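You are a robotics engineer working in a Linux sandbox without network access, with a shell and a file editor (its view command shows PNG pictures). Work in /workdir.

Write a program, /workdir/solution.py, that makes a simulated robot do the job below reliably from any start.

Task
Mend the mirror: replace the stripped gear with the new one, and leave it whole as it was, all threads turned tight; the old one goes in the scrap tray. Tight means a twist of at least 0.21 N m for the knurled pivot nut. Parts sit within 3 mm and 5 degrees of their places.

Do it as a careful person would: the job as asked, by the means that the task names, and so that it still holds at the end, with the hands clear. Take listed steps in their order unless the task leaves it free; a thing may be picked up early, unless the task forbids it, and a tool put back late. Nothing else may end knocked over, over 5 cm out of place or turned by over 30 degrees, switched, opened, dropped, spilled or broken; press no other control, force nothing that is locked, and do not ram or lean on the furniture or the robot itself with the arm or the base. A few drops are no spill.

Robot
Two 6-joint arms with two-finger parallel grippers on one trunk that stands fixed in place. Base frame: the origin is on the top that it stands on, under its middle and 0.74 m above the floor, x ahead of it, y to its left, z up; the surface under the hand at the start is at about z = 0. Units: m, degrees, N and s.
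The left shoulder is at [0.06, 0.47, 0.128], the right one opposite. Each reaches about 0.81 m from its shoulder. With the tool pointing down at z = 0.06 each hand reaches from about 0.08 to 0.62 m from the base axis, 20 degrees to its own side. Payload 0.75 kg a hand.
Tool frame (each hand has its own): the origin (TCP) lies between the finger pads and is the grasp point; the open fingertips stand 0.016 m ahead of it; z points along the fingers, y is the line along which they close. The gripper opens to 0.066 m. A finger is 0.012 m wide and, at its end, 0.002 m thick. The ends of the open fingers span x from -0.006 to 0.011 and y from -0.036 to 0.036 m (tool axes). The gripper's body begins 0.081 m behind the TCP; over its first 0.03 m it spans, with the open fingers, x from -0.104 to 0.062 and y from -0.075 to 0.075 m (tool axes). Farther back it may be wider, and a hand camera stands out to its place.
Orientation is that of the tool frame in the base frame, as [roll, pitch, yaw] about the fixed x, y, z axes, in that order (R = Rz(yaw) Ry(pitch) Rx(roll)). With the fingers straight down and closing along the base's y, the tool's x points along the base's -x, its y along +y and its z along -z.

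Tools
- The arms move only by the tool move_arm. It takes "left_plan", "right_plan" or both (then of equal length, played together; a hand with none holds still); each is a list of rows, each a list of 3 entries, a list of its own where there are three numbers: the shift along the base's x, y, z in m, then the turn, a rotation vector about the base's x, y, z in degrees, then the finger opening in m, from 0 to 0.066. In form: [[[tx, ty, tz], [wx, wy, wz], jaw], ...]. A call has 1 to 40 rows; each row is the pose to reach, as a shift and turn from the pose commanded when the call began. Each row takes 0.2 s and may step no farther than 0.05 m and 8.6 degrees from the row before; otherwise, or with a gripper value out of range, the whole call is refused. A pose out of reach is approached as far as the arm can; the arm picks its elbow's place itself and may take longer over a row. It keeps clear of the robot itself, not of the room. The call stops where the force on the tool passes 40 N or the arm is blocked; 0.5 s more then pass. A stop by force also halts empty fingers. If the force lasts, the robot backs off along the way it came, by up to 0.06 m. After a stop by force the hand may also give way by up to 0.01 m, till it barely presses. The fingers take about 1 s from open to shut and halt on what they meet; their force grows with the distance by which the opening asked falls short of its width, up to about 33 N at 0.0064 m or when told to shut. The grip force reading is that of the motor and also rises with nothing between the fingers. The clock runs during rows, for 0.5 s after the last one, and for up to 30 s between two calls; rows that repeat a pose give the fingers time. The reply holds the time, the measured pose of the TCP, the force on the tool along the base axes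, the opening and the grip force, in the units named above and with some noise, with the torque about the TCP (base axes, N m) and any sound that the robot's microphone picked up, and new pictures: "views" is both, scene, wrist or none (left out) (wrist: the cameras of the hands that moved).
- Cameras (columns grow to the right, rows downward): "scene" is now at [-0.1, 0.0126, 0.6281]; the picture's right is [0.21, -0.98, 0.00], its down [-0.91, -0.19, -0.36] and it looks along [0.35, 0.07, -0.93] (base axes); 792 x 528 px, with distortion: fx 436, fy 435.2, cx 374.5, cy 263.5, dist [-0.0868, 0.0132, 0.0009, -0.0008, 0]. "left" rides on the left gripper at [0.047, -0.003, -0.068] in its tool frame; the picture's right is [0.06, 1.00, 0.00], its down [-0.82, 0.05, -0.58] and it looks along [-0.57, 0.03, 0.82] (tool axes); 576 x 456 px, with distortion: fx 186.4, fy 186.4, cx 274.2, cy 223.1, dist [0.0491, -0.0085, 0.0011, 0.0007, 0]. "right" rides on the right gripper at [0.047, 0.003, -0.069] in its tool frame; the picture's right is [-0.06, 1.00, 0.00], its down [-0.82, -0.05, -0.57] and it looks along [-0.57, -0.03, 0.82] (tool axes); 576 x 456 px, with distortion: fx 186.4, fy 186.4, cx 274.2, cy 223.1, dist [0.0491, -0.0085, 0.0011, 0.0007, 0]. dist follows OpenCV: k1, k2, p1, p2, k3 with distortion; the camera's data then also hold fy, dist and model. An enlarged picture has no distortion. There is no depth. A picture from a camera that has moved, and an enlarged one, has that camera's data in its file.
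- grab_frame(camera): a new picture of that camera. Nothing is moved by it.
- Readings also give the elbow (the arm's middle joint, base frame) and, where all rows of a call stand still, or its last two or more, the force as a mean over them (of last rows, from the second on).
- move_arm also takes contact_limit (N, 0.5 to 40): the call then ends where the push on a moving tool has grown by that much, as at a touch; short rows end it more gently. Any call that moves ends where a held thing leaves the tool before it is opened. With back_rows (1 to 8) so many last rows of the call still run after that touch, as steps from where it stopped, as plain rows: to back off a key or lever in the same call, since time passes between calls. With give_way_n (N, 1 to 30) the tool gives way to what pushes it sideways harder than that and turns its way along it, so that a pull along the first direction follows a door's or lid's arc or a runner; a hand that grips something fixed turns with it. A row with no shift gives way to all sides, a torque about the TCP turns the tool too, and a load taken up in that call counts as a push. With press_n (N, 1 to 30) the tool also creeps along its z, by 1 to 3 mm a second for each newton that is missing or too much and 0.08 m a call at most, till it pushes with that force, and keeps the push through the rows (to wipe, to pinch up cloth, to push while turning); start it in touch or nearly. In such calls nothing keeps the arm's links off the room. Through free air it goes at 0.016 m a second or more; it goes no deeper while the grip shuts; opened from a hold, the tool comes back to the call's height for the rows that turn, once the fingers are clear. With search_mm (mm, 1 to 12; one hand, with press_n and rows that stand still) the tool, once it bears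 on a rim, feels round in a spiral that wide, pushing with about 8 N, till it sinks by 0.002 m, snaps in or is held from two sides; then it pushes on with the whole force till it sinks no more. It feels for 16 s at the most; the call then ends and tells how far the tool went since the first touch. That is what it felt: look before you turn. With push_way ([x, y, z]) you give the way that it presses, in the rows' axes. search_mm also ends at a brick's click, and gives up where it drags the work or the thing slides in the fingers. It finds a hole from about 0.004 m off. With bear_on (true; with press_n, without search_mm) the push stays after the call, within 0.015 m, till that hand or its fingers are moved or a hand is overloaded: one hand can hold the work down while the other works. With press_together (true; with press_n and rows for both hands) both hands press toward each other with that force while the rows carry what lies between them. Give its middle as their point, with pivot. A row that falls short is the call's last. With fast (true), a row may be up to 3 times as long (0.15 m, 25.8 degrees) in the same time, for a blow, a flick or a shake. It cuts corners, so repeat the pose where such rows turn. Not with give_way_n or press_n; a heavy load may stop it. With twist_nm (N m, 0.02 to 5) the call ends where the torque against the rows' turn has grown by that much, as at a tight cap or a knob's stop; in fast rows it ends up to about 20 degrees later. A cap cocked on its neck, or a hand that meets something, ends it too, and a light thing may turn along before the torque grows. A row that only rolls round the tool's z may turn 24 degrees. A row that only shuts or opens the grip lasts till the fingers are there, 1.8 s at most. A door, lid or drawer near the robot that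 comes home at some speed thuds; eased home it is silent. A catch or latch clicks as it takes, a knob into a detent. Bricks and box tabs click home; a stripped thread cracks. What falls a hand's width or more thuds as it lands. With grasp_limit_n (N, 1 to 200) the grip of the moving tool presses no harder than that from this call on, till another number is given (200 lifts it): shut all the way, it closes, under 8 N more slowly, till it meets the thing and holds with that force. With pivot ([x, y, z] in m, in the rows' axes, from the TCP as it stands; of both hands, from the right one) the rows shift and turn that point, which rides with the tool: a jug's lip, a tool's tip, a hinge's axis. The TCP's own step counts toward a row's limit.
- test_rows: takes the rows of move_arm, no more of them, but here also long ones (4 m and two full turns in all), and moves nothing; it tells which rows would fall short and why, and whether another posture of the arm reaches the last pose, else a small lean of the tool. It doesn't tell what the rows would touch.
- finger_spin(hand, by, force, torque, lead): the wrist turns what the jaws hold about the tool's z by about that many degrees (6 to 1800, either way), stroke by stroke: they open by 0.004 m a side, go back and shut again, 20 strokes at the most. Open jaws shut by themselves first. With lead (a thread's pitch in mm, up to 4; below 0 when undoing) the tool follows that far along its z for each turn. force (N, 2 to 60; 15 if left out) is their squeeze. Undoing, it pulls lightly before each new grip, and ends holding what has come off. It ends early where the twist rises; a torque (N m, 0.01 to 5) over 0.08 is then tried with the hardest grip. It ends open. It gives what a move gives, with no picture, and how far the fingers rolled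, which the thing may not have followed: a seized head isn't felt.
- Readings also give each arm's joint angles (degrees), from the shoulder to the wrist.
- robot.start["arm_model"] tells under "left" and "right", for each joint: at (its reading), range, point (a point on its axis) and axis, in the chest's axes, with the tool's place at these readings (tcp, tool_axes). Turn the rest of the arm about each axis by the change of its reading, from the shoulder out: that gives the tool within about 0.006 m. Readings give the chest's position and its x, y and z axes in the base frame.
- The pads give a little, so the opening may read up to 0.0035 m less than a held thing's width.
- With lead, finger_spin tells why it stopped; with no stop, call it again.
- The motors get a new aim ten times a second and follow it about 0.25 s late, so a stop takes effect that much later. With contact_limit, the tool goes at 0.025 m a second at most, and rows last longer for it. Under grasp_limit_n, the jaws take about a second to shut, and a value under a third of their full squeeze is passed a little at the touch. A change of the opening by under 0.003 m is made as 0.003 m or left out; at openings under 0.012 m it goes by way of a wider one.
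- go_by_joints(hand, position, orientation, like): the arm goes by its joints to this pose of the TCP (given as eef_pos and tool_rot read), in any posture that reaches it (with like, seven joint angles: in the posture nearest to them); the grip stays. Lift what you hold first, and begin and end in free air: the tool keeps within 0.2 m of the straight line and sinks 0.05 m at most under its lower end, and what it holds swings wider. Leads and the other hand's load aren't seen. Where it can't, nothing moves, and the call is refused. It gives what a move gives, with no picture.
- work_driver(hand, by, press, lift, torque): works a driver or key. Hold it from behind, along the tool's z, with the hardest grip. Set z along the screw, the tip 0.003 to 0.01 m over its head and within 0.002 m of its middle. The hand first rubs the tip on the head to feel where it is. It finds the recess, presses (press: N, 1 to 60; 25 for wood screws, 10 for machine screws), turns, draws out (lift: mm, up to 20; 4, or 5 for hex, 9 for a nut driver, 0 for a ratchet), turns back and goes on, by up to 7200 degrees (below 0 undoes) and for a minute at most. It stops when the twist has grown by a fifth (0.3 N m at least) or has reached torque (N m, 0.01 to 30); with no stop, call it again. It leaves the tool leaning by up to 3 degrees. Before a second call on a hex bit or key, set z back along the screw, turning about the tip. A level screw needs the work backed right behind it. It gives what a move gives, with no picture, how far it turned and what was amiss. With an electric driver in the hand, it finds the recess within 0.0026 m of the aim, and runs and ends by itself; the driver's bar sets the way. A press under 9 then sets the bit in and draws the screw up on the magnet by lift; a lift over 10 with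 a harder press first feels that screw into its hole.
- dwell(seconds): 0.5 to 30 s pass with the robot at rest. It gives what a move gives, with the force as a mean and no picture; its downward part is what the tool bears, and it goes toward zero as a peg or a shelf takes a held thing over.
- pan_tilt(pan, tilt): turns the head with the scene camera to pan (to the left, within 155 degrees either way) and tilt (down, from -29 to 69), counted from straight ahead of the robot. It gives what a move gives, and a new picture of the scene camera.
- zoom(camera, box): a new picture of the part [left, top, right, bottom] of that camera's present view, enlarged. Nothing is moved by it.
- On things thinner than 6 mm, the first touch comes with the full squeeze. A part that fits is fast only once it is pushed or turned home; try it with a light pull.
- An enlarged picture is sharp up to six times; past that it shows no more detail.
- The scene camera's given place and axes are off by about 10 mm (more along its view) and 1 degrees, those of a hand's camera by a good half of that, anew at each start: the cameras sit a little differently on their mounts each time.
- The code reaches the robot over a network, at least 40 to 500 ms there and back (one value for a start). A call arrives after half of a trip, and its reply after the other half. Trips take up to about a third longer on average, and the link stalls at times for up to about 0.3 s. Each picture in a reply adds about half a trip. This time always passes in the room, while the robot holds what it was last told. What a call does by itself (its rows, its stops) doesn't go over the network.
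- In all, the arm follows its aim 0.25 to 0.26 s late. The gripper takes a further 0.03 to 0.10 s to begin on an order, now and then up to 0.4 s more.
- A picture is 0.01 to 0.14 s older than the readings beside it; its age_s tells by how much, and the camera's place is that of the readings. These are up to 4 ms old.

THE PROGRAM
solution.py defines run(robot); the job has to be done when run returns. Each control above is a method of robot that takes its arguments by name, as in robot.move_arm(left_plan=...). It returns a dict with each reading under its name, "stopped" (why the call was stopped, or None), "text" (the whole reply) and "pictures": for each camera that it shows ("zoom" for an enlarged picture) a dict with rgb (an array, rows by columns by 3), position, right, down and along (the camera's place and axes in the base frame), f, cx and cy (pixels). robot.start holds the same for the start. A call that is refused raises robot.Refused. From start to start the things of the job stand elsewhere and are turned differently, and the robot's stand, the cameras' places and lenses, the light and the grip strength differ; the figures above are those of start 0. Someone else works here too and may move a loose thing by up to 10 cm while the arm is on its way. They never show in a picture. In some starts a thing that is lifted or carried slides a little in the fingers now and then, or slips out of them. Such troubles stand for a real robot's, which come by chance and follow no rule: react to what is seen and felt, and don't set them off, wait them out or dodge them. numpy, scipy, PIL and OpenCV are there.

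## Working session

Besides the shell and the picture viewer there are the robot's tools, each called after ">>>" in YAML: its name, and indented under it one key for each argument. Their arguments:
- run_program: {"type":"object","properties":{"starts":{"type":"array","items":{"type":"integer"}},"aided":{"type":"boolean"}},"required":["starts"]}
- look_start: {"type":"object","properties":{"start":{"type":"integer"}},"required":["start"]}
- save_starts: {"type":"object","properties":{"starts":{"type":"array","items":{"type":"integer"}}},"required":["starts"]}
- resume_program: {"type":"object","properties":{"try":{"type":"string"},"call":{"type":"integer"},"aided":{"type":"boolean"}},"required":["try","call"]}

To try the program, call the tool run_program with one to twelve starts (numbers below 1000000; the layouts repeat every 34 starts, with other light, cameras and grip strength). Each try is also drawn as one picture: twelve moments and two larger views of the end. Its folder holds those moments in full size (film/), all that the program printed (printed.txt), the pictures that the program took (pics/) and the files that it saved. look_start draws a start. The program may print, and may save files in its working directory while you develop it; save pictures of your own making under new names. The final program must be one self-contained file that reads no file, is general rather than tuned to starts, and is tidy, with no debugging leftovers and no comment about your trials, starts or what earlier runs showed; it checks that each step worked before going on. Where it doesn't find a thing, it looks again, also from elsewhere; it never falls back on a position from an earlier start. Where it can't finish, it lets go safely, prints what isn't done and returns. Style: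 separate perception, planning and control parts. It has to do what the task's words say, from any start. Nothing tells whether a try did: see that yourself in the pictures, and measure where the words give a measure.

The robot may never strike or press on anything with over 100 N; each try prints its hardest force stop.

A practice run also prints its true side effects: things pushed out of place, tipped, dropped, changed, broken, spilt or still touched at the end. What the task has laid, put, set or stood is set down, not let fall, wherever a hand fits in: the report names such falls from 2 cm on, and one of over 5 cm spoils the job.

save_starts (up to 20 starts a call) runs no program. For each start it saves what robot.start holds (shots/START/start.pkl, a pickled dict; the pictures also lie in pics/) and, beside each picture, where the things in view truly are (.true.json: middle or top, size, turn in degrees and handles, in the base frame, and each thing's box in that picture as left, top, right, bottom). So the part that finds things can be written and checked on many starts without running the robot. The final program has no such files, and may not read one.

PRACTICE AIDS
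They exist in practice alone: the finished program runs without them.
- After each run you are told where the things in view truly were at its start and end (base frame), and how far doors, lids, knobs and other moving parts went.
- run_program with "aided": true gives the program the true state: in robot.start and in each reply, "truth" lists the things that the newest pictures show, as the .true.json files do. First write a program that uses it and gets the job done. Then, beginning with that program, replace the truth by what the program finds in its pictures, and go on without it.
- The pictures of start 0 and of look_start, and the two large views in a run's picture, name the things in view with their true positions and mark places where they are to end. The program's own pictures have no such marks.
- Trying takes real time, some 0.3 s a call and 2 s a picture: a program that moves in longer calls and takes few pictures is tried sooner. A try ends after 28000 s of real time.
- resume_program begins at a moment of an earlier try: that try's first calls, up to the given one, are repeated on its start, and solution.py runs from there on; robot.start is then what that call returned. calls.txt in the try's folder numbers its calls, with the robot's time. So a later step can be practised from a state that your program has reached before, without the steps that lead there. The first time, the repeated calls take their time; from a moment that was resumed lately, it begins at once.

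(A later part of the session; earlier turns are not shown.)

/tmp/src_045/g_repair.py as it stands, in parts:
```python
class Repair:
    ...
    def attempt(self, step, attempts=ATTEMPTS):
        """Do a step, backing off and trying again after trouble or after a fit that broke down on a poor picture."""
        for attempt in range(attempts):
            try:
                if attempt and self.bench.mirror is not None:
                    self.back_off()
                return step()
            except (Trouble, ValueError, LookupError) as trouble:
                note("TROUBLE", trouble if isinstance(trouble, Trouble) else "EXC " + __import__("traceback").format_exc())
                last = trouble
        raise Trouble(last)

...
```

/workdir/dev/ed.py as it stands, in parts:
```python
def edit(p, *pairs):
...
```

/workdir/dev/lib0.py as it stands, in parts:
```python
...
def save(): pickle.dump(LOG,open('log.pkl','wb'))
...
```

>>> run_program:
  starts: [216,217,218,219,220,221,222,223,224,225,226,227]

```text
start 216: the program ran to its end; ended at 819 s after 543 calls; force stops 0; side effects: none; picture: runs/045_start216/film.png
truly, at the start (base frame, m): new gear middle [0.046, 0.147, 0.008], turned -4.0 degrees; drive cover middle [0.135, 0.185, 0.101], turned -90.0 degrees; scrap top [0.141, -0.206, 0.004], turned -101.0 degrees; leaflet middle [0.467, 0.255, 0.133], turned -75.0 degrees; scrap tray middle [0.141, -0.206, 0.014], turned -101.0 degrees
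truly, at the end (base frame, m): new gear middle [0.135, 0.2, 0.076], turned 13.0 degrees; pivot spring middle [0.135, 0.2, 0.105], turned -79.0 degrees; drive cover middle [0.135, 0.185, 0.101], turned -90.0 degrees; stripped gear middle [0.139, -0.21, 0.012], turned -52.0 degrees; scrap top [0.142, -0.206, 0.004], turned -101.0 degrees; leaflet middle [0.467, 0.255, 0.133], turned -75.0 degrees; scrap tray middle [0.142, -0.206, 0.014], turned -101.0 degrees
The mirror is mended, and the stripped gear lies in the scrap tray.

start 217: the program ran to its end; ended at 685 s after 504 calls; force stops 0; side effects: none; picture: runs/045_start217/film.png
truly, at the start (base frame, m): new gear middle [0.072, 0.251, 0.008], turned -59.0 degrees; drive cover middle [0.135, 0.085, 0.101], turned -90.0 degrees; scrap top [0.127, -0.229, 0.004], turned -115.0 degrees; scrap tray middle [0.127, -0.229, 0.014], turned -115.0 degrees; parts box middle [0.635, -0.43, 0.035], turned -85.0 degrees
truly, at the end (base frame, m): new gear middle [0.135, 0.1, 0.076], turned -65.0 degrees; thrust ring middle [0.135, 0.099, 0.088], turned -79.0 degrees; pivot spring middle [0.135, 0.1, 0.105], turned -91.0 degrees; drive cover middle [0.135, 0.085, 0.101], turned -90.0 degrees; stripped gear middle [0.135, -0.258, 0.012], turned 174.0 degrees; scrap top [0.127, -0.228, 0.004], turned -115.0 degrees; scrap tray middle [0.127, -0.228, 0.014], turned -115.0 degrees
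The mirror is mended, and the stripped gear lies in the scrap tray.

start 218: the program ran to its end; ended at 729 s after 522 calls; force stops 0; side effects: none; picture: runs/045_start218/film.png
truly, at the start (base frame, m): new gear middle [0.273, 0.048, 0.008], turned -29.0 degrees; drive cover middle [0.165, -0.085, 0.101], turned 90.0 degrees; scrap top [0.119, 0.241, 0.004], turned 66.0 degrees; scrap tray middle [0.119, 0.241, 0.014], turned 66.0 degrees
truly, at the end (base frame, m): drive cover middle [0.165, -0.085, 0.101], turned 90.0 degrees; stripped gear middle [0.117, 0.241, 0.012], turned 97.0 degrees; scrap top [0.119, 0.241, 0.004], turned 66.0 degrees; scrap tray middle [0.119, 0.241, 0.014], turned 66.0 degrees
The mirror is mended, and the stripped gear lies in the scrap tray.

start 219: the program ran to its end; ended at 877 s after 544 calls; force stops 0; side effects: none; picture: runs/045_start219/film.png
truly, at the start (base frame, m): new gear middle [0.201, 0.241, 0.008], turned 35.0 degrees; drive cover middle [0.135, -0.015, 0.101], turned -90.0 degrees; scrap top [0.068, -0.271, 0.004], turned -107.0 degrees; leaflet middle [0.428, -0.083, 0.133], turned -74.0 degrees; scrap tray middle [0.068, -0.271, 0.014], turned -107.0 degrees
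truly, at the end (base frame, m): new gear middle [0.135, 0.0, 0.076], turned 12.0 degrees; drive cover middle [0.135, -0.015, 0.101], turned -90.0 degrees; stripped gear middle [0.056, -0.305, 0.012], turned -19.0 degrees; scrap top [0.068, -0.271, 0.004], turned -107.0 degrees; scrap tray middle [0.068, -0.271, 0.014], turned -107.0 degrees; parts box middle [0.635, -0.53, 0.035], turned -85.0 degrees
The mirror is mended, and the stripped gear lies in the scrap tray.

start 220: the program ran to its end; ended at 719 s after 496 calls; force stops 0; side effects: none; picture: runs/045_start220/film.png
truly, at the start (base frame, m): new gear middle [0.252, -0.404, 0.008], turned 66.0 degrees; drive cover middle [0.215, -0.135, 0.101], turned 90.0 degrees; scrap top [0.142, 0.27, 0.004], turned 112.0 degrees; scrap tray middle [0.142, 0.27, 0.014], turned 112.0 degrees
truly, at the end (base frame, m): drive cover middle [0.215, -0.135, 0.101], turned 90.0 degrees; stripped gear middle [0.138, 0.274, 0.012], turned 10.0 degrees; scrap top [0.142, 0.27, 0.004], turned 112.0 degrees; scrap tray middle [0.142, 0.27, 0.014], turned 112.0 degrees
The mirror is mended, and the stripped gear lies in the scrap tray.

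start 221: the program ran to its end; ended at 640 s after 473 calls; force stops 0; side effects: none; picture: runs/045_start221/film.png
truly, at the start (base frame, m): new gear middle [0.288, -0.309, 0.008], turned 2.0 degrees; drive cover middle [0.165, -0.085, 0.101], turned 90.0 degrees; scrap top [0.06, 0.265, 0.004], turned 73.0 degrees
truly, at the end (base frame, m): drive cover middle [0.165, -0.085, 0.101], turned 90.0 degrees; stripped gear middle [0.056, 0.264, 0.012], turned -4.0 degrees; scrap top [0.06, 0.265, 0.004], turned 73.0 degrees; scrap tray middle [0.06, 0.265, 0.014], turned 73.0 degrees
The mirror is mended, and the stripped gear lies in the scrap tray.

start 222: the program ran to its end; ended at 821 s after 546 calls; force stops 0; side effects: none; picture: runs/045_start222/film.png
truly, at the start (base frame, m): new gear middle [0.18, 0.366, 0.008], turned -35.0 degrees; drive cover middle [0.135, 0.085, 0.101], turned -90.0 degrees; scrap top [0.061, -0.199, 0.004], turned -108.0 degrees; leaflet middle [0.357, 0.126, 0.133], turned -83.0 degrees; parts box middle [0.635, -0.43, 0.035], turned -85.0 degrees
truly, at the end (base frame, m): new gear middle [0.135, 0.1, 0.076], turned -66.0 degrees; thrust ring middle [0.135, 0.1, 0.088], turned -90.0 degrees; pivot spring middle [0.135, 0.101, 0.105], turned -143.0 degrees; drive cover middle [0.135, 0.085, 0.101], turned -90.0 degrees; stripped gear middle [0.047, -0.204, 0.012], turned 11.0 degrees; scrap top [0.061, -0.199, 0.004], turned -108.0 degrees; leaflet middle [0.357, 0.126, 0.133], turned -83.0 degrees; scrap tray middle [0.061, -0.199, 0.014], turned -108.0 degrees; parts box middle [0.635, -0.43, 0.035], turned -85.0 degrees
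The mirror is mended, and the stripped gear lies in the scrap tray.

start 223: the program ran to its end; ended at 791 s after 505 calls; force stops 0; side effects: none; picture: runs/045_start223/film.png
truly, at the start (base frame, m): new gear middle [0.257, -0.347, 0.008], turned -174.0 degrees; drive cover middle [0.165, -0.235, 0.101], turned 90.0 degrees; scrap top [0.126, 0.136, 0.004], turned 91.0 degrees
truly, at the end (base frame, m): drive cover middle [0.165, -0.235, 0.101], turned 90.0 degrees; stripped gear middle [0.121, 0.136, 0.012], turned 23.0 degrees; scrap top [0.126, 0.136, 0.004], turned 91.0 degrees; scrap tray middle [0.126, 0.136, 0.014], turned 91.0 degrees
The mirror is mended, and the stripped gear lies in the scrap tray.

start 224: the program ran to its end; ended at 947 s after 614 calls; force stops 0; side effects: none; picture: runs/045_start224/film.png
truly, at the start (base frame, m): new gear middle [0.315, 0.266, 0.008], turned -85.0 degrees; drive cover middle [0.135, 0.185, 0.101], turned -90.0 degrees; scrap top [0.21, -0.185, 0.004], turned -55.0 degrees; leaflet middle [0.509, 0.2, 0.133], turned -108.0 degrees; scrap tray middle [0.21, -0.185, 0.014], turned -55.0 degrees
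truly, at the end (base frame, m): new gear middle [0.135, 0.2, 0.076], turned -140.0 degrees; thrust ring middle [0.135, 0.2, 0.088], turned -95.0 degrees; pivot spring middle [0.135, 0.2, 0.105], turned -107.0 degrees; knurled pivot nut middle [0.135, 0.2, 0.124], turned 23.0 degrees; drive cover middle [0.135, 0.185, 0.101], turned -90.0 degrees; stripped gear middle [0.209, -0.191, 0.012], turned -35.0 degrees; scrap top [0.21, -0.185, 0.004], turned -55.0 degrees; scrap tray middle [0.21, -0.185, 0.014], turned -55.0 degrees; leaflet middle [0.509, 0.2, 0.133], turned -108.0 degrees
The mirror is mended, and the stripped gear lies in the scrap tray.

start 225: the program ran to its end; ended at 707 s after 490 calls; force stops 0; side effects: none; picture: runs/045_start225/film.png
truly, at the start (base frame, m): new gear middle [0.142, 0.27, 0.008], turned 93.0 degrees; drive cover middle [0.135, 0.085, 0.101], turned -90.0 degrees; scrap top [0.054, -0.238, 0.004], turned -107.0 degrees; leaflet middle [0.43, 0.043, 0.133], turned -81.0 degrees; parts box middle [0.635, -0.43, 0.035], turned -85.0 degrees
truly, at the end (base frame, m): drive cover middle [0.135, 0.085, 0.101], turned -90.0 degrees; stripped gear middle [0.047, -0.248, 0.012], turned -36.0 degrees; scrap top [0.054, -0.238, 0.004], turned -107.0 degrees; scrap tray middle [0.054, -0.238, 0.014], turned -107.0 degrees; parts box middle [0.635, -0.43, 0.035], turned -85.0 degrees
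The mirror is mended, and the stripped gear lies in the scrap tray.

start 226: the program ran to its end; ended at 725 s after 491 calls; force stops 0; side effects: none; picture: runs/045_start226/film.png
truly, at the start (base frame, m): new gear middle [0.228, 0.228, 0.008], turned 44.0 degrees; drive cover middle [0.135, 0.185, 0.101], turned -90.0 degrees; scrap top [0.24, -0.186, 0.004], turned -78.0 degrees; leaflet middle [0.503, 0.124, 0.133], turned -76.0 degrees; scrap tray middle [0.24, -0.186, 0.014], turned -78.0 degrees
truly, at the end (base frame, m): new gear middle [0.135, 0.2, 0.076], turned -156.0 degrees; thrust ring middle [0.135, 0.2, 0.088], turned -90.0 degrees; drive cover middle [0.135, 0.185, 0.101], turned -90.0 degrees; stripped gear middle [0.242, -0.185, 0.012], turned 9.0 degrees; scrap top [0.24, -0.186, 0.004], turned -78.0 degrees; scrap tray middle [0.24, -0.186, 0.014], turned -78.0 degrees
The mirror is mended, and the stripped gear lies in the scrap tray.

start 227: the program ran to its end; ended at 780 s after 489 calls; force stops 0; side effects: none; picture: runs/045_start227/film.png
truly, at the start (base frame, m): new gear middle [0.236, 0.065, 0.008], turned 108.0 degrees; drive cover middle [0.135, 0.085, 0.101], turned -90.0 degrees; scrap top [0.213, -0.195, 0.004], turned -69.0 degrees; leaflet middle [0.412, 0.106, 0.133], turned -90.0 degrees; scrap tray middle [0.213, -0.195, 0.014], turned -69.0 degrees
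truly, at the end (base frame, m): new gear middle [0.135, 0.1, 0.076], turned 25.0 degrees; drive cover middle [0.135, 0.085, 0.101], turned -90.0 degrees; stripped gear middle [0.235, -0.196, 0.012], turned -168.0 degrees; scrap top [0.213, -0.195, 0.004], turned -69.0 degrees; scrap tray middle [0.213, -0.195, 0.014], turned -69.0 degrees; leaflet middle [0.412, 0.106, 0.133], turned -90.0 degrees
The mirror is mended, and the stripped gear lies in the scrap tray.
```

```bash
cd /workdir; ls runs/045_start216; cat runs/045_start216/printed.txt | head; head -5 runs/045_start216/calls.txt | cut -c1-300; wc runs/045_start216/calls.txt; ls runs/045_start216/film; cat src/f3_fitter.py
```

```text
calls.txt
film
film.png
pics
printed.txt
solution.py
The mirror is mended, and the stripped gear lies in the scrap tray.
1 0.2 s grab_frame
2 0.5 s grab_frame
3 2.1 s move_arm
4 2.3 s zoom
5 3.9 s move_arm
  543  2172 10885 runs/045_start216/calls.txt
00_0s.png
01_30s.png
02_72s.png
03_109s.png
04_156s.png
05_208s.png
06_285s.png
07_396s.png
08_489s.png
09_573s.png
10_706s.png
11_819s.png


class Fitter:
    """Works at the post with one hand."""

    PITCH = 0.00175
    NUT_FREE = 0.127
    NUT_OPENING = 0.042
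    LIGHT_GRIP = 18
    AIMED_TWIST, LEAST_TWIST = 0.30, 0.235
    HOPS = [np.zeros(3)] + [about_z(angle) @ [0.002, 0, 0] for angle in np.array([0, 180, 60, 240, 120, 300]) * DEG]

    def __init__(self, hand, bench, lookout):
        self.hand, self.bench, self.lookout = hand, bench, lookout

    def frame_at(self, part, height):
        """A part's pose at a height on the post."""
        return self.bench.mirror @ raised(part.mounted, height - part.seat)

    @property
    def load_height(self):
        return (inverse(self.bench.mirror) @ self.hand.pose @ self.hand.grip)[2, 3]

    def sight(self, part):
        """Look down on the post with open fingers; returns the height at which the part shows on it, or None."""
        self.hand.jaw = part.opening
        return height_on_post(self.lookout.sight_post(self.hand)[-1], self.bench.mirror, part)

    # ---- Taking parts off

    def take_off(self, part):
        hand, bench = self.hand, self.bench
        height = self.sight(part) or part.seat
        frame = self.frame_at(part, height)
        tool = frame @ tool_on(part, np.pi)
        hand.line_to(raised(tool, part.height - part.grip_height + 0.006), 0.015)
        hand.line_to(tool, 0.01)
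        hand.come_to(tool)
        try:
            hand.close_on(part, frame)
        except Trouble:
            bench.lose(part)
            raise
        if part is NUT:
            self.unscrew(height, may_be_loose=NUT in bench.last_seen or height > NUT.seat)
        hand.rise(POST_TOP + 0.014 - self.load_height, 0.008)
        if self.load_height < POST_TOP:
            raise Trouble(f"the {part.name} sticks on the post")
        bench.mounted.remove(part)
        hand.see_load()

    def regrip_nut(self, roll, height, force):
        """Let go of the nut, turn the hand to a roll angle, and take the nut again."""
        hand, frame = self.hand, self.frame_at(NUT, height)
        if hand.load is not None:
            hand.let_go(self.NUT_OPENING)
        hand.roll_to(roll)
        hand.settle(frame @ tool_on(NUT, heading_of(inverse(frame) @ hand.pose)))
        hand.close_on(NUT, frame, force)

    def nut_comes_up(self):
        """Whether the held nut follows a light pull."""
        hand, start = self.hand, self.hand.pose
        hand.line_to(raised(start, 0.006), 0.003, free=False)
        risen = hand.pose[2, 3] - start[2, 3]
        note("pull", risen, hand.push)
        if risen < 0.0035:
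            hand.relax()
        return risen >= 0.0035

    def unscrew(self, height, may_be_loose):
        """Turn the held nut back, stroke by stroke, until it can be lifted."""
        hand = self.hand
        if may_be_loose and self.nut_comes_up():
            return
        low, high = plan_strokes(hand.chain, hand.pose, self.bench.obstacles(NUT))
        for _ in range(int(12 * 2 * np.pi / (high - low))):
            self.regrip_nut(high, height, hand.FULL_GRIP)
            hand.roll_to(low)
            if hand.twist > -0.22:
                height = min(self.NUT_FREE, height + (high - low) / (2 * np.pi) * self.PITCH)
            hand.grip = inverse(hand.pose) @ self.frame_at(NUT, height)
            note("stroke", height, hand.twist, quiet=True)
            if (may_be_loose or height > self.NUT_FREE - 0.002) and self.nut_comes_up():
                return
        raise Trouble("the nut does not come off")

    # ---- Putting parts on

    def tool_for(self, height):
        """The tool's pose that has its load on the post at a height."""
        part, held = self.hand.load, inverse(self.hand.grip)
        heading = 0.0 if part is COVER else np.pi - heading_of(held)
        return self.frame_at(part, height) @ upright([0, 0, 0], heading) @ held

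    def holds_squarely(self):
        """Whether the load sits in the fingers well enough to be put on."""
        part, held = self.hand.load, inverse(self.hand.grip)
        miss = difference(held, tool_on(part, heading_of(held)))
        slack = 1.0 if part is NUT else 2.0
        note("square", miss)
        centred = length(miss[3:5]) < 0.002 * slack and -0.0025 < miss[5] < 0.003 * slack
        return centred and tilt_of(held) < 4 * DEG * slack

    def bring_over_post(self):
        hand = self.hand
        if self.holds_squarely():
            hand.travel(self.tool_for(POST_TOP + 0.014))
            hand.see_load()
        if not self.holds_squarely():
            raise Trouble(f"the {hand.load.name} sits askew in the fingers")

    def feed_down(self, start, end):
        """Lower the load over the post to a height, trying to the sides where it is held up."""
        hand, height = self.hand, start
        for hop in self.HOPS:
            above = shifted(self.tool_for(height), hop)
            hand.line_to(above, 0.012)
            hand.settle(above, 0.0005, 4)
            hand.feel_down(shifted(self.tool_for(end - 0.010), hop), hand.FIRM)
            note("fed", round(1e3 * (self.load_height - end), 1), hand.push, difference(hand.pose, self.tool_for(self.load_height)))
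            if self.load_height < end + 0.0035:
                return
            height = self.load_height + 0.004
        raise Trouble(f"the {hand.load.name} does not go down the post")

    def put_on(self, part):
        hand, heard = self.hand, len(self.hand.link.sounds)
        if part is NUT:
            self.feed_down(POST_TOP + 0.004, self.NUT_FREE)
            self.screw_on()
        else:
            self.feed_down(0.078 if part is COVER else POST_TOP + 0.004, part.seat)
            hand.relax()
            self.bench.mounted.append(part)
        hand.let_go()
        self.withdraw(part)
        if self.sight(part) != part.seat:
            raise Trouble(f"the {part.name} is not down on its seat")
        if part is COVER and "snap" not in hand.link.sounds[heard:]:
            self.press_cover()

    def withdraw(self, part):
        """Draw the open fingers up along the post, clear of a part on it."""
        hand = self.hand
        clear = self.frame_at(part, max(POST_TOP, part.seat + part.height) + 0.012)
        hand.line_to(clear @ tool_on(NUT, heading_of(inverse(clear) @ hand.pose)), 0.015)

    def screw_on(self):
        """Start the nut under a light push, run it down with a light grip, and tighten it.

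        On the seated nut the light grip slips: the twist rises, or the hand strays from the post.
        """
        hand = self.hand
        low, high = plan_strokes(hand.chain, hand.pose, self.bench.obstacles())
        hand.roll_to(high)
        self.bench.mounted.append(NUT)
        height, idle = self.NUT_FREE, [0.04] * 3
        hand.relax()
        while height > NUT.seat - 3 * self.PITCH:
            self.regrip_nut(low, max(height, NUT.seat), self.LIGHT_GRIP)
            centred = hand.pose
            steps = 1 if height > NUT.seat + 2 * self.PITCH else int(np.ceil((high - low) / (44 * DEG)))
            for _ in range(steps):
                hand.roll_by((high - low) / steps)
                height -= (high - low) / steps / (2 * np.pi) * self.PITCH
                note("run", height, hand.twist, length((hand.pose - centred)[:2, 3]))
                if hand.twist > np.median(idle) + 0.09 or length((hand.pose - centred)[:2, 3]) > 0.003:
                    if self.tighten(low, max(height, NUT.seat), np.median(idle)):
                        return
                    break
                idle.append(hand.twist)
        raise Trouble("the nut does not get tight")

    def tighten(self, roll, height, idle):
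        """Turn the nut on in small steps with the full grip; returns whether it took the twist that makes it tight."""
        hand, peak, held = self.hand, 0.0, 0.0
        self.regrip_nut(roll, height, hand.FULL_GRIP)
        for step in range(16):
            hand.roll_by(2 * DEG)
            peak = max(peak, hand.twist - idle)
            if hand.twist - idle > self.LEAST_TWIST:
                held = max(held, hand.steady_twist() - idle)
            note("tighten", hand.twist - idle, held, float(idle))
            if held > self.AIMED_TWIST or (step > 2 and peak < 0.1):
                break
        return held > self.LEAST_TWIST

    def press_cover(self):
        """Press on the cover with the fingertips until it snaps home."""
        hand, heard = self.hand, len(self.hand.link.sounds)
        hand.jaw = 0.016
        for along in (0.004, 0.028, -0.020):
            top = self.frame_at(COVER, COVER.seat) @ hanging([along, 0, COVER.height + TIP_AHEAD], np.pi)
            hand.line_to(raised(top, 0.008))
            for depth in np.arange(0.0, 0.024, 0.002):
                hand.lower_to(raised(top, -depth))
                if "snap" in hand.link.sounds[heard:] or hand.push > 32:
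                    break
            note("pressed", float(depth), hand.push)
            hand.line_to(raised(top, 0.008), 0.006)
            if "snap" in hand.link.sounds[heard:] and self.sight(COVER) == COVER.seat:
                return
        raise Trouble("the cover does not snap home")
```

View /workdir/runs/045_start224/film.png

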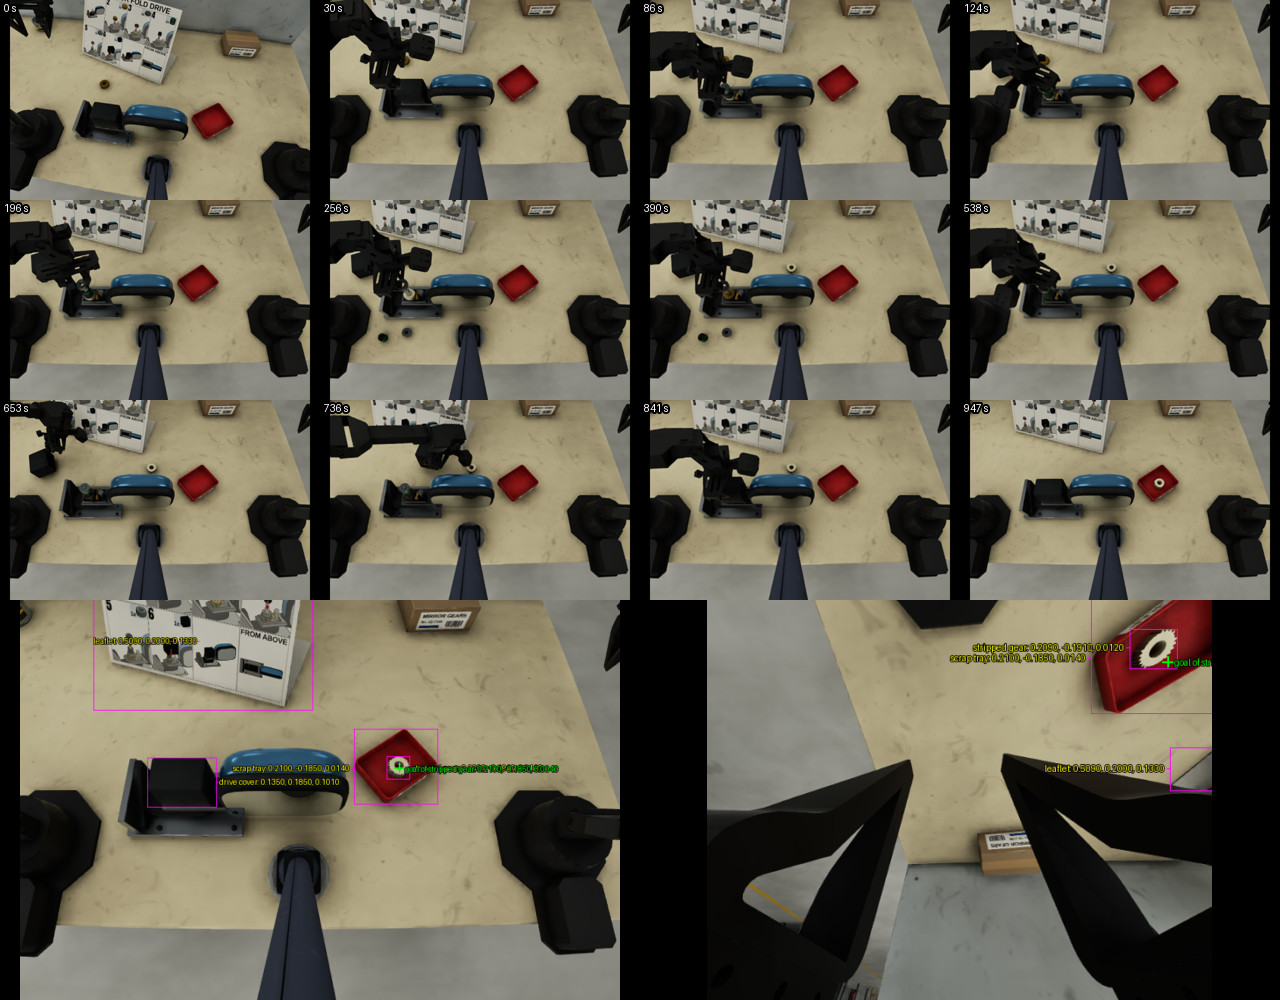

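```bash
cd /workdir && for s in 216 217 218 219 220 221 222 223 224 225 226 227; do echo -n "$s: "; awk '{c[$4]++} END{for(k in c) printf "%s=%d ", k, c[k]; print ""}' runs/045_start$s/calls.txt; done; grep -n -E "pan_tilt|go_by_joints" runs/045_start224/calls.txt | cut -d: -f2 | tr '\n' ';'; ls runs/045_start224/pics | head -5; cat runs/045_start224/pics/$(ls runs/045_start224/pics | grep json | tail -1)
```

```text
216: pan_tilt=8 zoom=65 move_arm=422 grab_frame=8 go_by_joints=3 dwell=36 test_rows=1 
217: pan_tilt=8 zoom=65 move_arm=409 grab_frame=5 go_by_joints=3 dwell=12 test_rows=2 
218: pan_tilt=9 zoom=69 move_arm=417 grab_frame=6 go_by_joints=3 dwell=12 test_rows=6 
219: pan_tilt=8 zoom=62 move_arm=439 grab_frame=4 go_by_joints=3 dwell=24 test_rows=4 
220: pan_tilt=8 zoom=63 move_arm=404 grab_frame=4 go_by_joints=2 dwell=8 test_rows=7 
221: pan_tilt=8 zoom=62 move_arm=380 grab_frame=4 go_by_joints=2 dwell=8 test_rows=9 
222: pan_tilt=10 zoom=73 move_arm=432 grab_frame=5 go_by_joints=4 dwell=12 test_rows=10 
223: pan_tilt=8 zoom=65 move_arm=409 grab_frame=7 go_by_joints=3 dwell=12 test_rows=1 
224: pan_tilt=12 zoom=84 move_arm=487 grab_frame=8 go_by_joints=5 dwell=12 test_rows=6 
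225: pan_tilt=8 zoom=62 move_arm=400 grab_frame=4 go_by_joints=2 dwell=12 test_rows=2 
226: pan_tilt=8 zoom=64 move_arm=399 grab_frame=7 go_by_joints=3 dwell=8 test_rows=2 
227: pan_tilt=8 zoom=62 move_arm=402 grab_frame=5 go_by_joints=2 dwell=8 test_rows=2 
11 11.2 s pan_tilt;12 15.8 s go_by_joints;14 18.8 s go_by_joints;19 29.6 s pan_tilt;34 53.6 s pan_tilt;37 62.0 s go_by_joints;112 196.1 s pan_tilt;133 226.6 s pan_tilt;155 255.7 s pan_tilt;176 291.4 s pan_tilt;441 653.2 s pan_tilt;466 698.9 s pan_tilt;491 742.8 s pan_tilt;518 795.8 s go_by_joints;520 798.2 s pan_tilt;578 887.0 s go_by_joints;595 913.6 s pan_tilt;000_left.json
000_left.png
000_right.json
000_right.png
000_scene.json
{"position": [0.1909, -0.2005, 0.1989], "right": [-0.491, 0.8683, -0.0704], "down": [0.8068, 0.4838, 0.3391], "along": [0.3286, 0.1097, -0.9381], "f": 736.4, "cx": 236.8, "cy": 433.7, "age_s": 0.023}
```

```bash
cd /workdir && python - <<'E'
from PIL import Image, ImageDraw
import glob
S=range(216,228)
sheet=Image.new('RGB',(4*480,3*320))
for i,s in enumerate(S):
    f=sorted(glob.glob(f'runs/045_start{s}/film/*.png'))[-1]
    im=Image.open(f).convert('RGB').resize((480,320))
    ImageDraw.Draw(im).text((4,4),str(s),fill='yellow')
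    sheet.paste(im,((i%4)*480,(i//4)*320))
sheet.save('/tmp/ends045.png')
E
cat src/e1_arm.py src/e2_hand.py
```

```text
# ======================================================================================
# Control
# ======================================================================================

class Link:
    """The robot's controls, with the newest readings and the sounds that came back from them."""

    def __init__(self, robot):
        self.robot = robot
        self.readings = dict(robot.start)
        self.sounds = ""

    def call(self, control, **arguments):
        try:
            reply = getattr(self.robot, control)(**arguments)
        except self.robot.Refused as refusal:
            raise Trouble(f"{control} was refused: {refusal}") from refusal
        self.readings.update(reply)
        self.sounds += str(reply.get("heard") or "")
        return reply


class Arm:
    """One arm with its gripper and camera. Poses and joint angles here are the true ones.

    The motors read each joint off by an offset, which pictures of the mirror reveal. Each
    joint also rests off its aim by a sag, and trails it by its friction while it moves.
    """

    FRICTION = np.array([0.15, 0.60, 0.38, 0.16, 0.18, 0.13]) * DEG
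    STILL = np.array([0.03, 0.05, 0.04, 0.06, 0.05, 0.15]) * DEG
    MOST_ROWS = 40

    def __init__(self, link, name):
        self.link, self.name = link, name
        self.chain = Kinematics(1 if name == "left" else -1)
        self.aim, self.anchored = self.read_pose, False
        self.jaw = WIDE_OPEN
        self.offsets = np.zeros(6)
        self.sag = np.zeros(6)
        self.lens = Shot(link.call("grab_frame", camera=name)["pictures"][name])
        self.given_mount = inverse(self.read_pose) @ self.lens.frame
        self.mount = self.given_mount

    # ---- Readings

    def reading(self, what):
        return np.array(self.link.readings[f"{self.name}_{what}"], float)

    @property
    def read_pose(self):
        axes = Rotation.from_euler("xyz", self.reading("tool_rot"), degrees=True).as_matrix()
        return pose(self.reading("eef_pos"), axes)

    @property
    def joints(self):
        return self.chain.joints(self.read_pose) + self.offsets

    @property
    def pose(self):
        return self.chain.tool(self.joints)

    @property
    def gap(self):
        return float(self.reading("finger_gap"))

    @property
    def push(self):
        """The upward force on the tool; the joints' friction adds a few newtons to it."""
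        return float(self.reading("contact_force")[2])

    @property
    def twist(self):
        """The torque on the tool about the vertical; it is above zero against tightening a nut."""
        return float(self.reading("ft_torque")[2])

    # ---- Pictures

    def look(self, points=None):
        """A shot from the hand's camera: the whole view, or enlarged around some points."""
        if points is None:
            picture = self.link.call("grab_frame", camera=self.name)["pictures"][self.name]
        else:
            self.lens.frame = self.pose @ self.mount
            picture = self.link.call("zoom", camera=self.name, box=zoom_box(self.lens, points))["pictures"]["zoom"]
        shot = Shot(picture, self.pose @ self.mount)
        mask_fingers(shot, self.pose, self.gap)
        return shot

    def see_fingers(self):
        """Where the fingers truly are in the supposed tool frame, from shots at two openings."""
        shots, gaps = [], []
        for gap in (0.028, WIDE_OPEN):
            self.set_jaw(gap)
            shot = self.look(place(self.pose, grid([-0.022, 0.016], [-0.04, 0.04], [-0.005, TIP_AHEAD])))
            shot.frame, shot.free[:] = self.given_mount, True
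            shots.append(shot)
            gaps.append(self.gap)
        return find_fingers(shots, gaps)

    def calibrate_camera(self):
        """Find how the camera sits on the hand; where the fingers show badly, try another background."""
        fits = [self.see_fingers()]
        for angle in np.array([45, -90, 135]) * DEG:
            if fits[-1].support > 0.85:
                break
            self.roll_by(angle)
            fits.append(self.see_fingers())
        best = max(fits, key=lambda fit: fit.support)
        note("fingers", self.name, [round(f.support, 2) for f in fits])
        if best.support < 0.6:
            raise Trouble(f"the {self.name} camera does not show the fingers")
        self.mount = inverse(best.frame) @ self.given_mount

    # ---- Motion

    def plan_for(self, aims):
        """The rows that lead through aims given as read poses."""
        steps = [difference(aim, self.aim) for aim in aims]
        return {f"{self.name}_plan": [[step[3:].tolist(), (step[:3] / DEG).tolist(), self.jaw] for step in steps]}

    def send(self, aims, **options):
        """Play aims given as read poses; returns why the robot stopped, if it did."""
        for first in range(0, len(aims), self.MOST_ROWS):
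            batch = aims[first:first + self.MOST_ROWS]
            reply = self.link.call("move_arm", **self.plan_for(batch), **options)
            stopped = reply["stopped"] or reply.get(f"{self.name} hand out of reach, approached as far as the arm can")
            self.aim = self.read_pose if stopped else batch[-1]
            if stopped:
                self.anchored = False
                return stopped
        return None

    def can_follow(self, path):
        """Ask the robot whether it would follow a path of joint angles to its end."""
        aims = [self.aim_for(path[index]) for index in np.linspace(0, len(path) - 1, self.MOST_ROWS).astype(int)]
        return f"{self.name} hand would fall short" not in self.link.call("test_rows", **self.plan_for(aims))

    def aim_for(self, joints, moving=0):
        reach = np.hypot(*(self.chain.links(joints)[1] - self.chain.shoulder)[:2])
        weight = np.array([0, -2.1 * reach, -0.45, 0, 0, 0]) * DEG
        return self.chain.tool(joints - self.offsets + weight + self.sag + moving * self.FRICTION)

    def anchor(self):
        """Command the present pose outright, since rows count from a command that is not read back."""
        aim = self.aim_for(self.joints)
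        angles = Rotation.from_matrix(aim[:3, :3]).as_euler("xyz", degrees=True)
        with suppress(Trouble):
            self.link.call("go_by_joints", hand=self.name, position=aim[:3, 3].tolist(),
                           orientation=angles.tolist(), like=self.reading("joint angles").tolist())
            self.aim, self.anchored = aim, True

    def follow(self, path, pace=0.035, free=True, **options):
        """Move along a path of joint angles, at most pace metres a row.

        In free air, what the joints then miss corrects their sag. Against something it is the push.
        """
        rows = paced(self.chain, path, pace)
        aims, moving, turned_at = [], np.zeros(6), rows[0].copy()
        for joints in rows[1:]:
            gone = abs(joints - turned_at) > self.STILL
            moving = np.where(gone, np.sign(joints - turned_at), moving)
            turned_at = np.where(gone, joints, turned_at)
            aims.append(self.aim_for(joints, moving))
        if free:
            aims += [aims[-1], self.aim_for(rows[-1])]
        stopped = self.send(aims, **options)
        if free and not stopped:
            self.sag += np.clip(0.5 * (rows[-1] - self.joints) * abs(moving), -0.3 * DEG, 0.3 * DEG)
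        return stopped

    def line_to(self, goal, pace=0.02, **options):
        return self.follow(straight_path(self.chain, self.pose, goal), pace, **options)

    def settle(self, goal, within=0.0008, tries=2):
        """Correct the pose until it is this near the goal sideways, and nearly so in height."""
        for _ in range(tries):
            miss = difference(goal, self.pose)
            if length(miss[3:5]) < within and abs(miss[5]) < 2 * within and length(miss[:3]) < 12 * within:
                return True
            if self.line_to(goal):
                break
        return False

    def come_to(self, goal):
        """Settle at a goal, and go on trying where a sticking joint has jumped well past it."""
        if not self.settle(goal):
            self.settle(goal, 0.0014, 3)

    def roll_by(self, angle):
        """Turn about the tool's own axis, clockwise as seen from the wrist."""
        shares = np.linspace(0, 1, 2 + int(abs(angle) / (22 * DEG)))[1:]
        self.send([self.aim @ upright([0, 0, 0], share * angle) for share in shares])

    def roll_to(self, roll):
        """Turn about the tool's own axis to this angle of the last joint."""
        self.roll_by(roll - self.offsets[5] - self.chain.joints(self.aim)[5])

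    def set_jaw(self, opening, **options):
        self.jaw = float(np.clip(opening, 0.0, WIDE_OPEN))
        return self.send([self.aim], **options)


class Hand(Arm):
    """An arm at work on the bench. grip is the pose of its load in the tool's frame."""

    FULL_GRIP = 200
    TOUCH, FIRM = 9.0, 16.0

    def __init__(self, link, name, bench):
        super().__init__(link, name)
        self.bench, self.partner = bench, None
        self.load, self.grip = None, None
        self.resting, self.calibrated = False, False
        self.balked = []

    @property
    def shape(self):
        return hand_points(self.jaw) if self.load is None else loaded_shape(self.load, self.grip, self.gap)

    @property
    def hulls(self):
        """Sets of points that enclose the arm's links, the hand and its load."""
        elbow, wrist, tool = self.chain.links(self.joints)
        spine = [self.chain.shoulder, elbow, wrist, place(tool, [0, 0, -0.12])]
        return [rounded(ends, 0.06) for ends in zip(spine, spine[1:])] + [rounded(place(tool, self.shape), 0.012)]

    # ---- Moving

    def send(self, aims, **options):
        stopped = super().send(aims, **options)
        if self.load is not None and (not self.spans(self.load, self.grip) or "left the tool" in (stopped or "")):
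            part = self.load
            self.bench.lose(part)
            self.bench.last_seen[part] = self.let_go()
            raise Trouble(f"the {part.name} slipped from the fingers")
        return stopped

    def way_to(self, goal):
        """A load is carried low; an empty hand stays over any part that may have been moved."""
        return route(self.chain, self.pose, goal, self.shape, self.bench.obstacles(), 0.07 if self.load else 0.13)

    def travel(self, goal, to_rest=False):
        """Go to a pose by a clear way, once the other arm is out of the way."""
        if not to_rest:
            self.partner.rest()
        if not self.anchored:
            self.anchor()
        self.resting = False
        stopped = self.follow(self.way_to(goal))
        if stopped:
            raise Trouble(f"the {self.name} arm was stopped: {stopped}")
        self.resting = to_rest

    def first_in_reach(self, choices, least_room, approach=0.09):
        """The first of these tool poses that has room, and that the robot will go to beside its own body.

        The robot is asked about a way a little lower and nearer to the shoulder, since the aims overshoot.
        """
        body = [solid.grown(0.02) for solid in ROBOT_BODY]
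        for choice in [choice for choice in choices if choice.room > least_room][:40]:
            above = lifted(self.chain, choice.tool, choice.tool[2, 3] + approach)
            overshoot = 0.003 * unit((self.chain.shoulder - above[:3, 3]) * [1, 1, 0]) - 0.004 * UP
            descent = straight_path(self.chain, shifted(above, overshoot), shifted(choice.tool, overshoot))
            with suppress(Trouble):
                way = self.way_to(above)
                if clearances(self.chain, descent, self.shape, body).min() >= AMPLE_ROOM:
                    return choice.tool
                self.partner.rest()
                if self.can_follow(np.vstack([way, descent])):
                    return choice.tool
        return None

    def room_at(self, tool, part):
        """The room that the arm has at a grasp of a part, with the fingers open or shut on it."""
        shape = hand_points(part.opening, 2 * part.radius)
        return clearances(self.chain, [self.chain.joints(tool)], shape, self.bench.obstacles(part))[0]

    def balk(self, grasp):
        self.balked.append(grasp)
        raise Trouble(f"the {self.name} hand is held up on its way to a part")

    def was_balked_at(self, grasp):
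        steps = [difference(grasp, other) for other in self.balked]
        return any(length(step[:3]) < 7 * DEG and length(step[3:]) < 0.012 for step in steps)

    def approach(self, goal, grasp, pace=0.008):
        """Go straight to a pose on the way to a grasp."""
        if self.line_to(goal, pace):
            self.balk(grasp)

    def approach_by_feel(self, grasp):
        """Go down to a grasp in a tight place; a touch near the end is as far as the hand goes."""
        self.come_to(raised(grasp, self.pose[2, 3] - grasp[2, 3]))
        left = max(0.0, self.feel_down(grasp))
        if self.push < self.TOUCH:
            self.come_to(grasp)
        elif left < 0.006:
            self.come_to(raised(grasp, left + 0.001))
        else:
            self.balk(grasp)

    def go_to_view(self, position, heading):
        self.jaw = WIDE_OPEN
        self.travel(plan_view(self.chain, position, heading, self.shape, self.bench.obstacles()))

    def rest(self):
        if not self.resting:
            self.travel(hanging(self.chain.shoulder + [0.2, 0.0, 0.14], np.pi), to_rest=True)

    def rise(self, height, pace=0.012):
        self.line_to(lifted(self.chain, self.pose, self.pose[2, 3] + height), pace)

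    def lower_to(self, goal):
        """Aim down at a pose; returns how far above it the tool stays."""
        self.line_to(goal, 0.006, free=False)
        return self.pose[2, 3] - goal[2, 3]

    def feel_down(self, goal, hardness=TOUCH):
        """Go down toward a pose in short steps until something bears the tool; returns the height left.

        Bearing shows as a rise of the push, and of the height by which the soft arm trails its aim.
        """
        left, strains = self.pose[2, 3] - goal[2, 3], [6.0]
        for aim in np.linspace(left, 0.0, 2 + int(max(0.0, left) / 0.0026))[1:]:
            lag = self.lower_to(raised(goal, aim))
            strain = self.push + 1500 * lag
            note("feel", round(1e3 * aim, 1), round(1e3 * lag, 1), self.push, quiet=True)
            if strain > np.median(strains) + hardness:
                break
            strains.append(strain)
        return self.pose[2, 3] - goal[2, 3]

    def relax(self):
        """Stop pushing."""
        self.send([self.aim_for(self.joints)])

    def steady_twist(self, readings=4):
        twists = []
        for _ in range(readings):
            self.link.call("dwell", seconds=0.5)
            twists.append(self.twist)
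        return float(np.mean(twists))

    # ---- Holding

    def spans(self, part, grip):
        return -0.0055 < self.gap - (COVER_WALL if part.is_pinched(grip) else 2 * part.radius) < 0.0012

    def close_on(self, part, frame, force=FULL_GRIP):
        """Shut the fingers on a part that stands at this pose."""
        self.set_jaw(0.0, grasp_limit_n=force)
        grip = inverse(self.pose) @ frame
        if not self.spans(part, grip):
            self.set_jaw(part.opening)
            raise Trouble(f"the fingers missed the {part.name}")
        if not part.is_pinched(grip):
            grip[1, 3] -= place(grip, part.middle)[1]
        self.load, self.grip = part, grip

    def let_go(self, opening=None):
        """Open the fingers; returns the pose at which the load stays."""
        part, frame = self.load, self.pose @ self.grip
        self.load = None
        self.set_jaw(opening or part.opening)
        return frame

    # ---- Seeing

    def look(self, points=None, past_load=False):
        shot = super().look(points)
        if past_load and self.load is not None:
            shot.mask_out(place(self.pose @ self.grip, self.load.points))
        return shot

    def see(self, frame, half_width, height):
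        """An enlarged shot of the space over a pose."""
        return self.look(place(frame, space_over(half_width, height)), past_load=True)

    def see_load(self):
        """Measure how the load sits in the fingers; returns whether it could be made out."""
        part = self.load
        shot = self.look(place(self.pose @ self.grip, 1.2 * part.points)).within(self.pose)
        fit = fit_held(shot, part, self.grip)
        note("load", part.name, fit, self.grip)
        if fit.support > 0.5:
            self.grip = fit.frame
        return fit.support > 0.5

    def level_by(self, seen, known, doubt):
        """Work out the joints' offsets from a thing as just seen, whose pose is known but for some doubt."""
        read, in_tool = self.joints - self.offsets, inverse(self.pose) @ seen

        def misses(offsets):
            frame = self.chain.tool(read + offsets) @ in_tool
            return np.r_[difference(frame, known) / doubt, offsets / (1.2 * DEG)]

        self.offsets = least_squares(misses, self.offsets).x
        note("offsets", np.degrees(self.offsets).round(1).tolist())
        return self.pose @ in_tool
```

View /tmp/ends045.png

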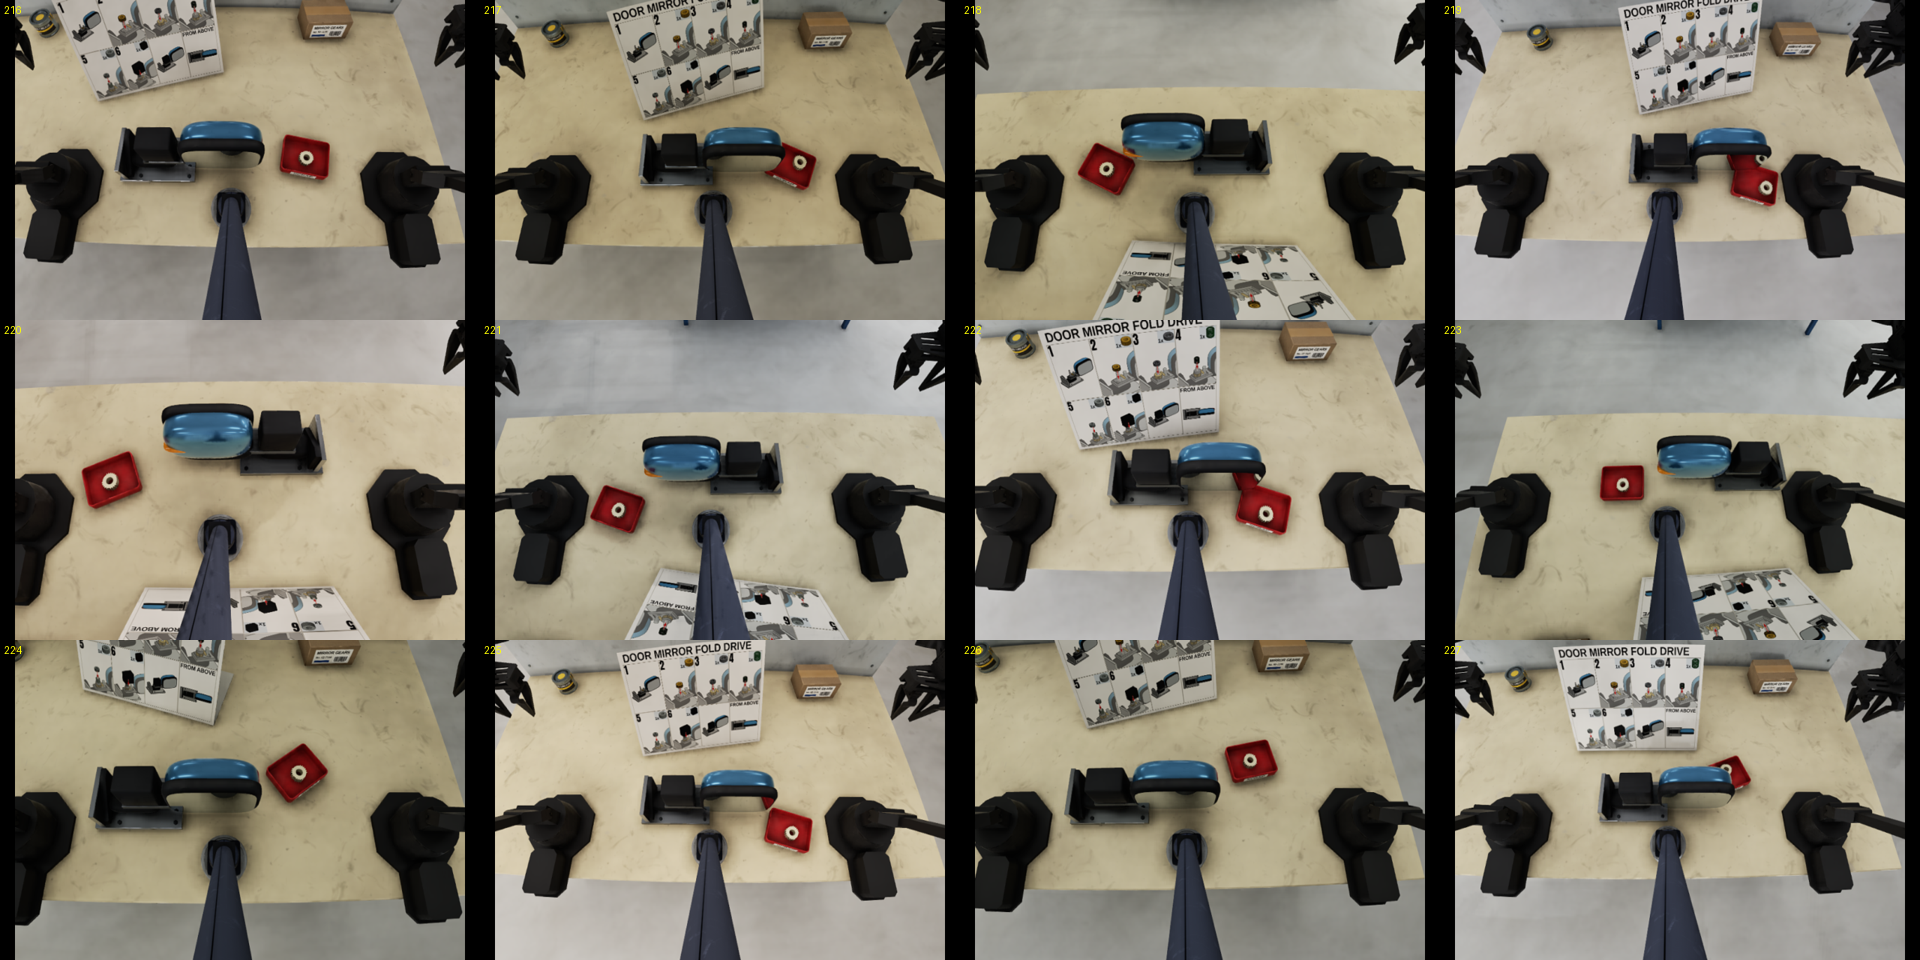

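```bash
cd /workdir && cat dev/rec.py && python - <<'E'
exec(open('dev/ed.py').read())
edit('src/f3_fitter.py',
("""        return held > self.LEAST_TWIST
""","""        if held > self.LEAST_TWIST:
            print(f"The nut holds a twist of {held:.2f} N m.")
        return held > self.LEAST_TWIST
"""))
edit('src/g_repair.py',
("""                last = trouble
""","""                print(f"Backing off: {trouble}.")
                last = trouble
"""))
E
./build.sh dev/rec.py
```

```text
# ---------------- dev recording ----------------
import pickle as _pk, base64 as _b64
np.set_printoptions(precision=4, suppress=True, linewidth=200)
LOG = []; NOTE = []; STATES = {}; TAG = ['']; BASE = [0]
_call = Link.call
def _logged(self, control, **a):
    r = _call(self, control, **a)
    LOG.append((control, a, {k: v for k, v in r.items() if k not in ('pictures', 'text')}, list(r.get('pictures', {}) or {})))
    for k in r:
        if 'out of reach' in k or 'fall short' in k: note('SHORT', control, str(r[k])[:110])
    if r.get('stopped'): note('STOP', str(r['stopped'])[:150])
    if r.get('heard'): note('SOUND', r['heard'])
    return r
Link.call = _logged
_look = Arm.look
def _looked(self, *a, **k):
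    s = _look(self, *a, **k); s.call = len(LOG)
    NOTE.append(dict(call=len(LOG), arm=self.name, frame=s.frame.copy(), mount=self.mount.copy(), given=self.given_mount.copy(), gap=self.gap, offsets=self.offsets.copy(), tag=TAG[0], truth=self.link.readings.get('truth'),
        load=self.load and self.load.name, grip=None if self.load is None else self.grip.copy(), mirror=self.bench.mirror, mounted=[p.name for p in self.bench.mounted], lying={p.name: f for p, f in self.bench.lying.items()}))
    return s
Arm.look = _looked
def dump(): _pk.dump((LOG, NOTE), open('log.pkl', 'wb')); _pk.dump(STATES, open('states.pkl', 'wb'))
def fmt(d): return '%s deg %s mm' % (np.degrees(d[:3]).round(1), (d[3:] * 1e3).round(1))
def truth(link, name):
    for r in [link.robot.start] + [l[2] for l in LOG][::-1][:0]:
        pass
    for r in [l[2] for l in LOG][::-1] + [link.robot.start]:
        for t in r.get('truth') or []:
            if t['name'].endswith(name): return t
FULL = []
def note(*a, quiet=False):
    out = []; a = list(a)
    while a:
        x = a.pop(0)
        if isinstance(x, Fit): out.append('%.2f/%d' % (x.support, x.seen)); out.append(fmt(difference(x.frame, a.pop(0))) if a else '')
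        elif isinstance(x, np.ndarray) and x.shape == (6,): out.append(fmt(x))
        elif isinstance(x, float): out.append('%.4f' % x)
        else: out.append(str(x))
    line = '[%d] ' % (len(LOG) + BASE[0]) + ' '.join(out); FULL.append(line)
    if out[0] == 'TROUBLE': print(TAG[0], line)
_PARTS = {p.name: p for p in (OLD_GEAR, NEW_GEAR, RING, SPRING, NUT, COVER)}
_KEYS = ('aim', 'jaw', 'offsets', 'sag', 'mount', 'grip', 'anchored', 'resting', 'calibrated')
def mark(job, tag, index=0):
    b = job.bench; TAG[0] = tag; FULL.append('== %s call %d t %s' % (tag, len(LOG) + BASE[0], job.link.readings['clock']))
    if job.fitter is None: return
    STATES[len(LOG) + BASE[0]] = _pk.dumps(dict(index=index, fitter=job.fitter.hand.name, mirror=b.mirror, tray=b.tray, clutter=[(s.frame, s.half, s.round, s.bevel) for s in b.clutter], table=b.table.astype(np.int8),
        mounted=[p.name for p in b.mounted], lying={p.name: f for p, f in b.lying.items()},
        hands=[dict({k: getattr(h, k) for k in _KEYS}, load=h.load and h.load.name) for h in job.hands]))
def restore(job, call, text):
    d = _pk.loads(_b64.b64decode(text)); b = job.bench; BASE[0] = call
    b.mirror, b.tray, b.clutter, b.table = d['mirror'], d['tray'], [Solid(*s) for s in d['clutter']], d['table'].astype(int)
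    b.mounted = [_PARTS[n] for n in d['mounted']]; b.lying = {_PARTS[n]: f for n, f in d['lying'].items()}
    for h, s in zip(job.hands, d['hands']):
        h.__dict__.update(s); h.load = s['load'] and _PARTS[s['load']]
        if h.name == d['fitter']: job.fitter = Fitter(h, b, job.lookout)
    return d['index']
def run(robot):
    job = Repair(robot)
    try:
        if 'RESUME' in globals():
            index = restore(job, *RESUME); steps = list(job.steps()); job.steps = lambda: steps[index:globals().get('UNTIL')]
        job.carry_out()
    finally:
        dump(); open('notes.txt', 'w').write('\n'.join(FULL) + '\n')
```

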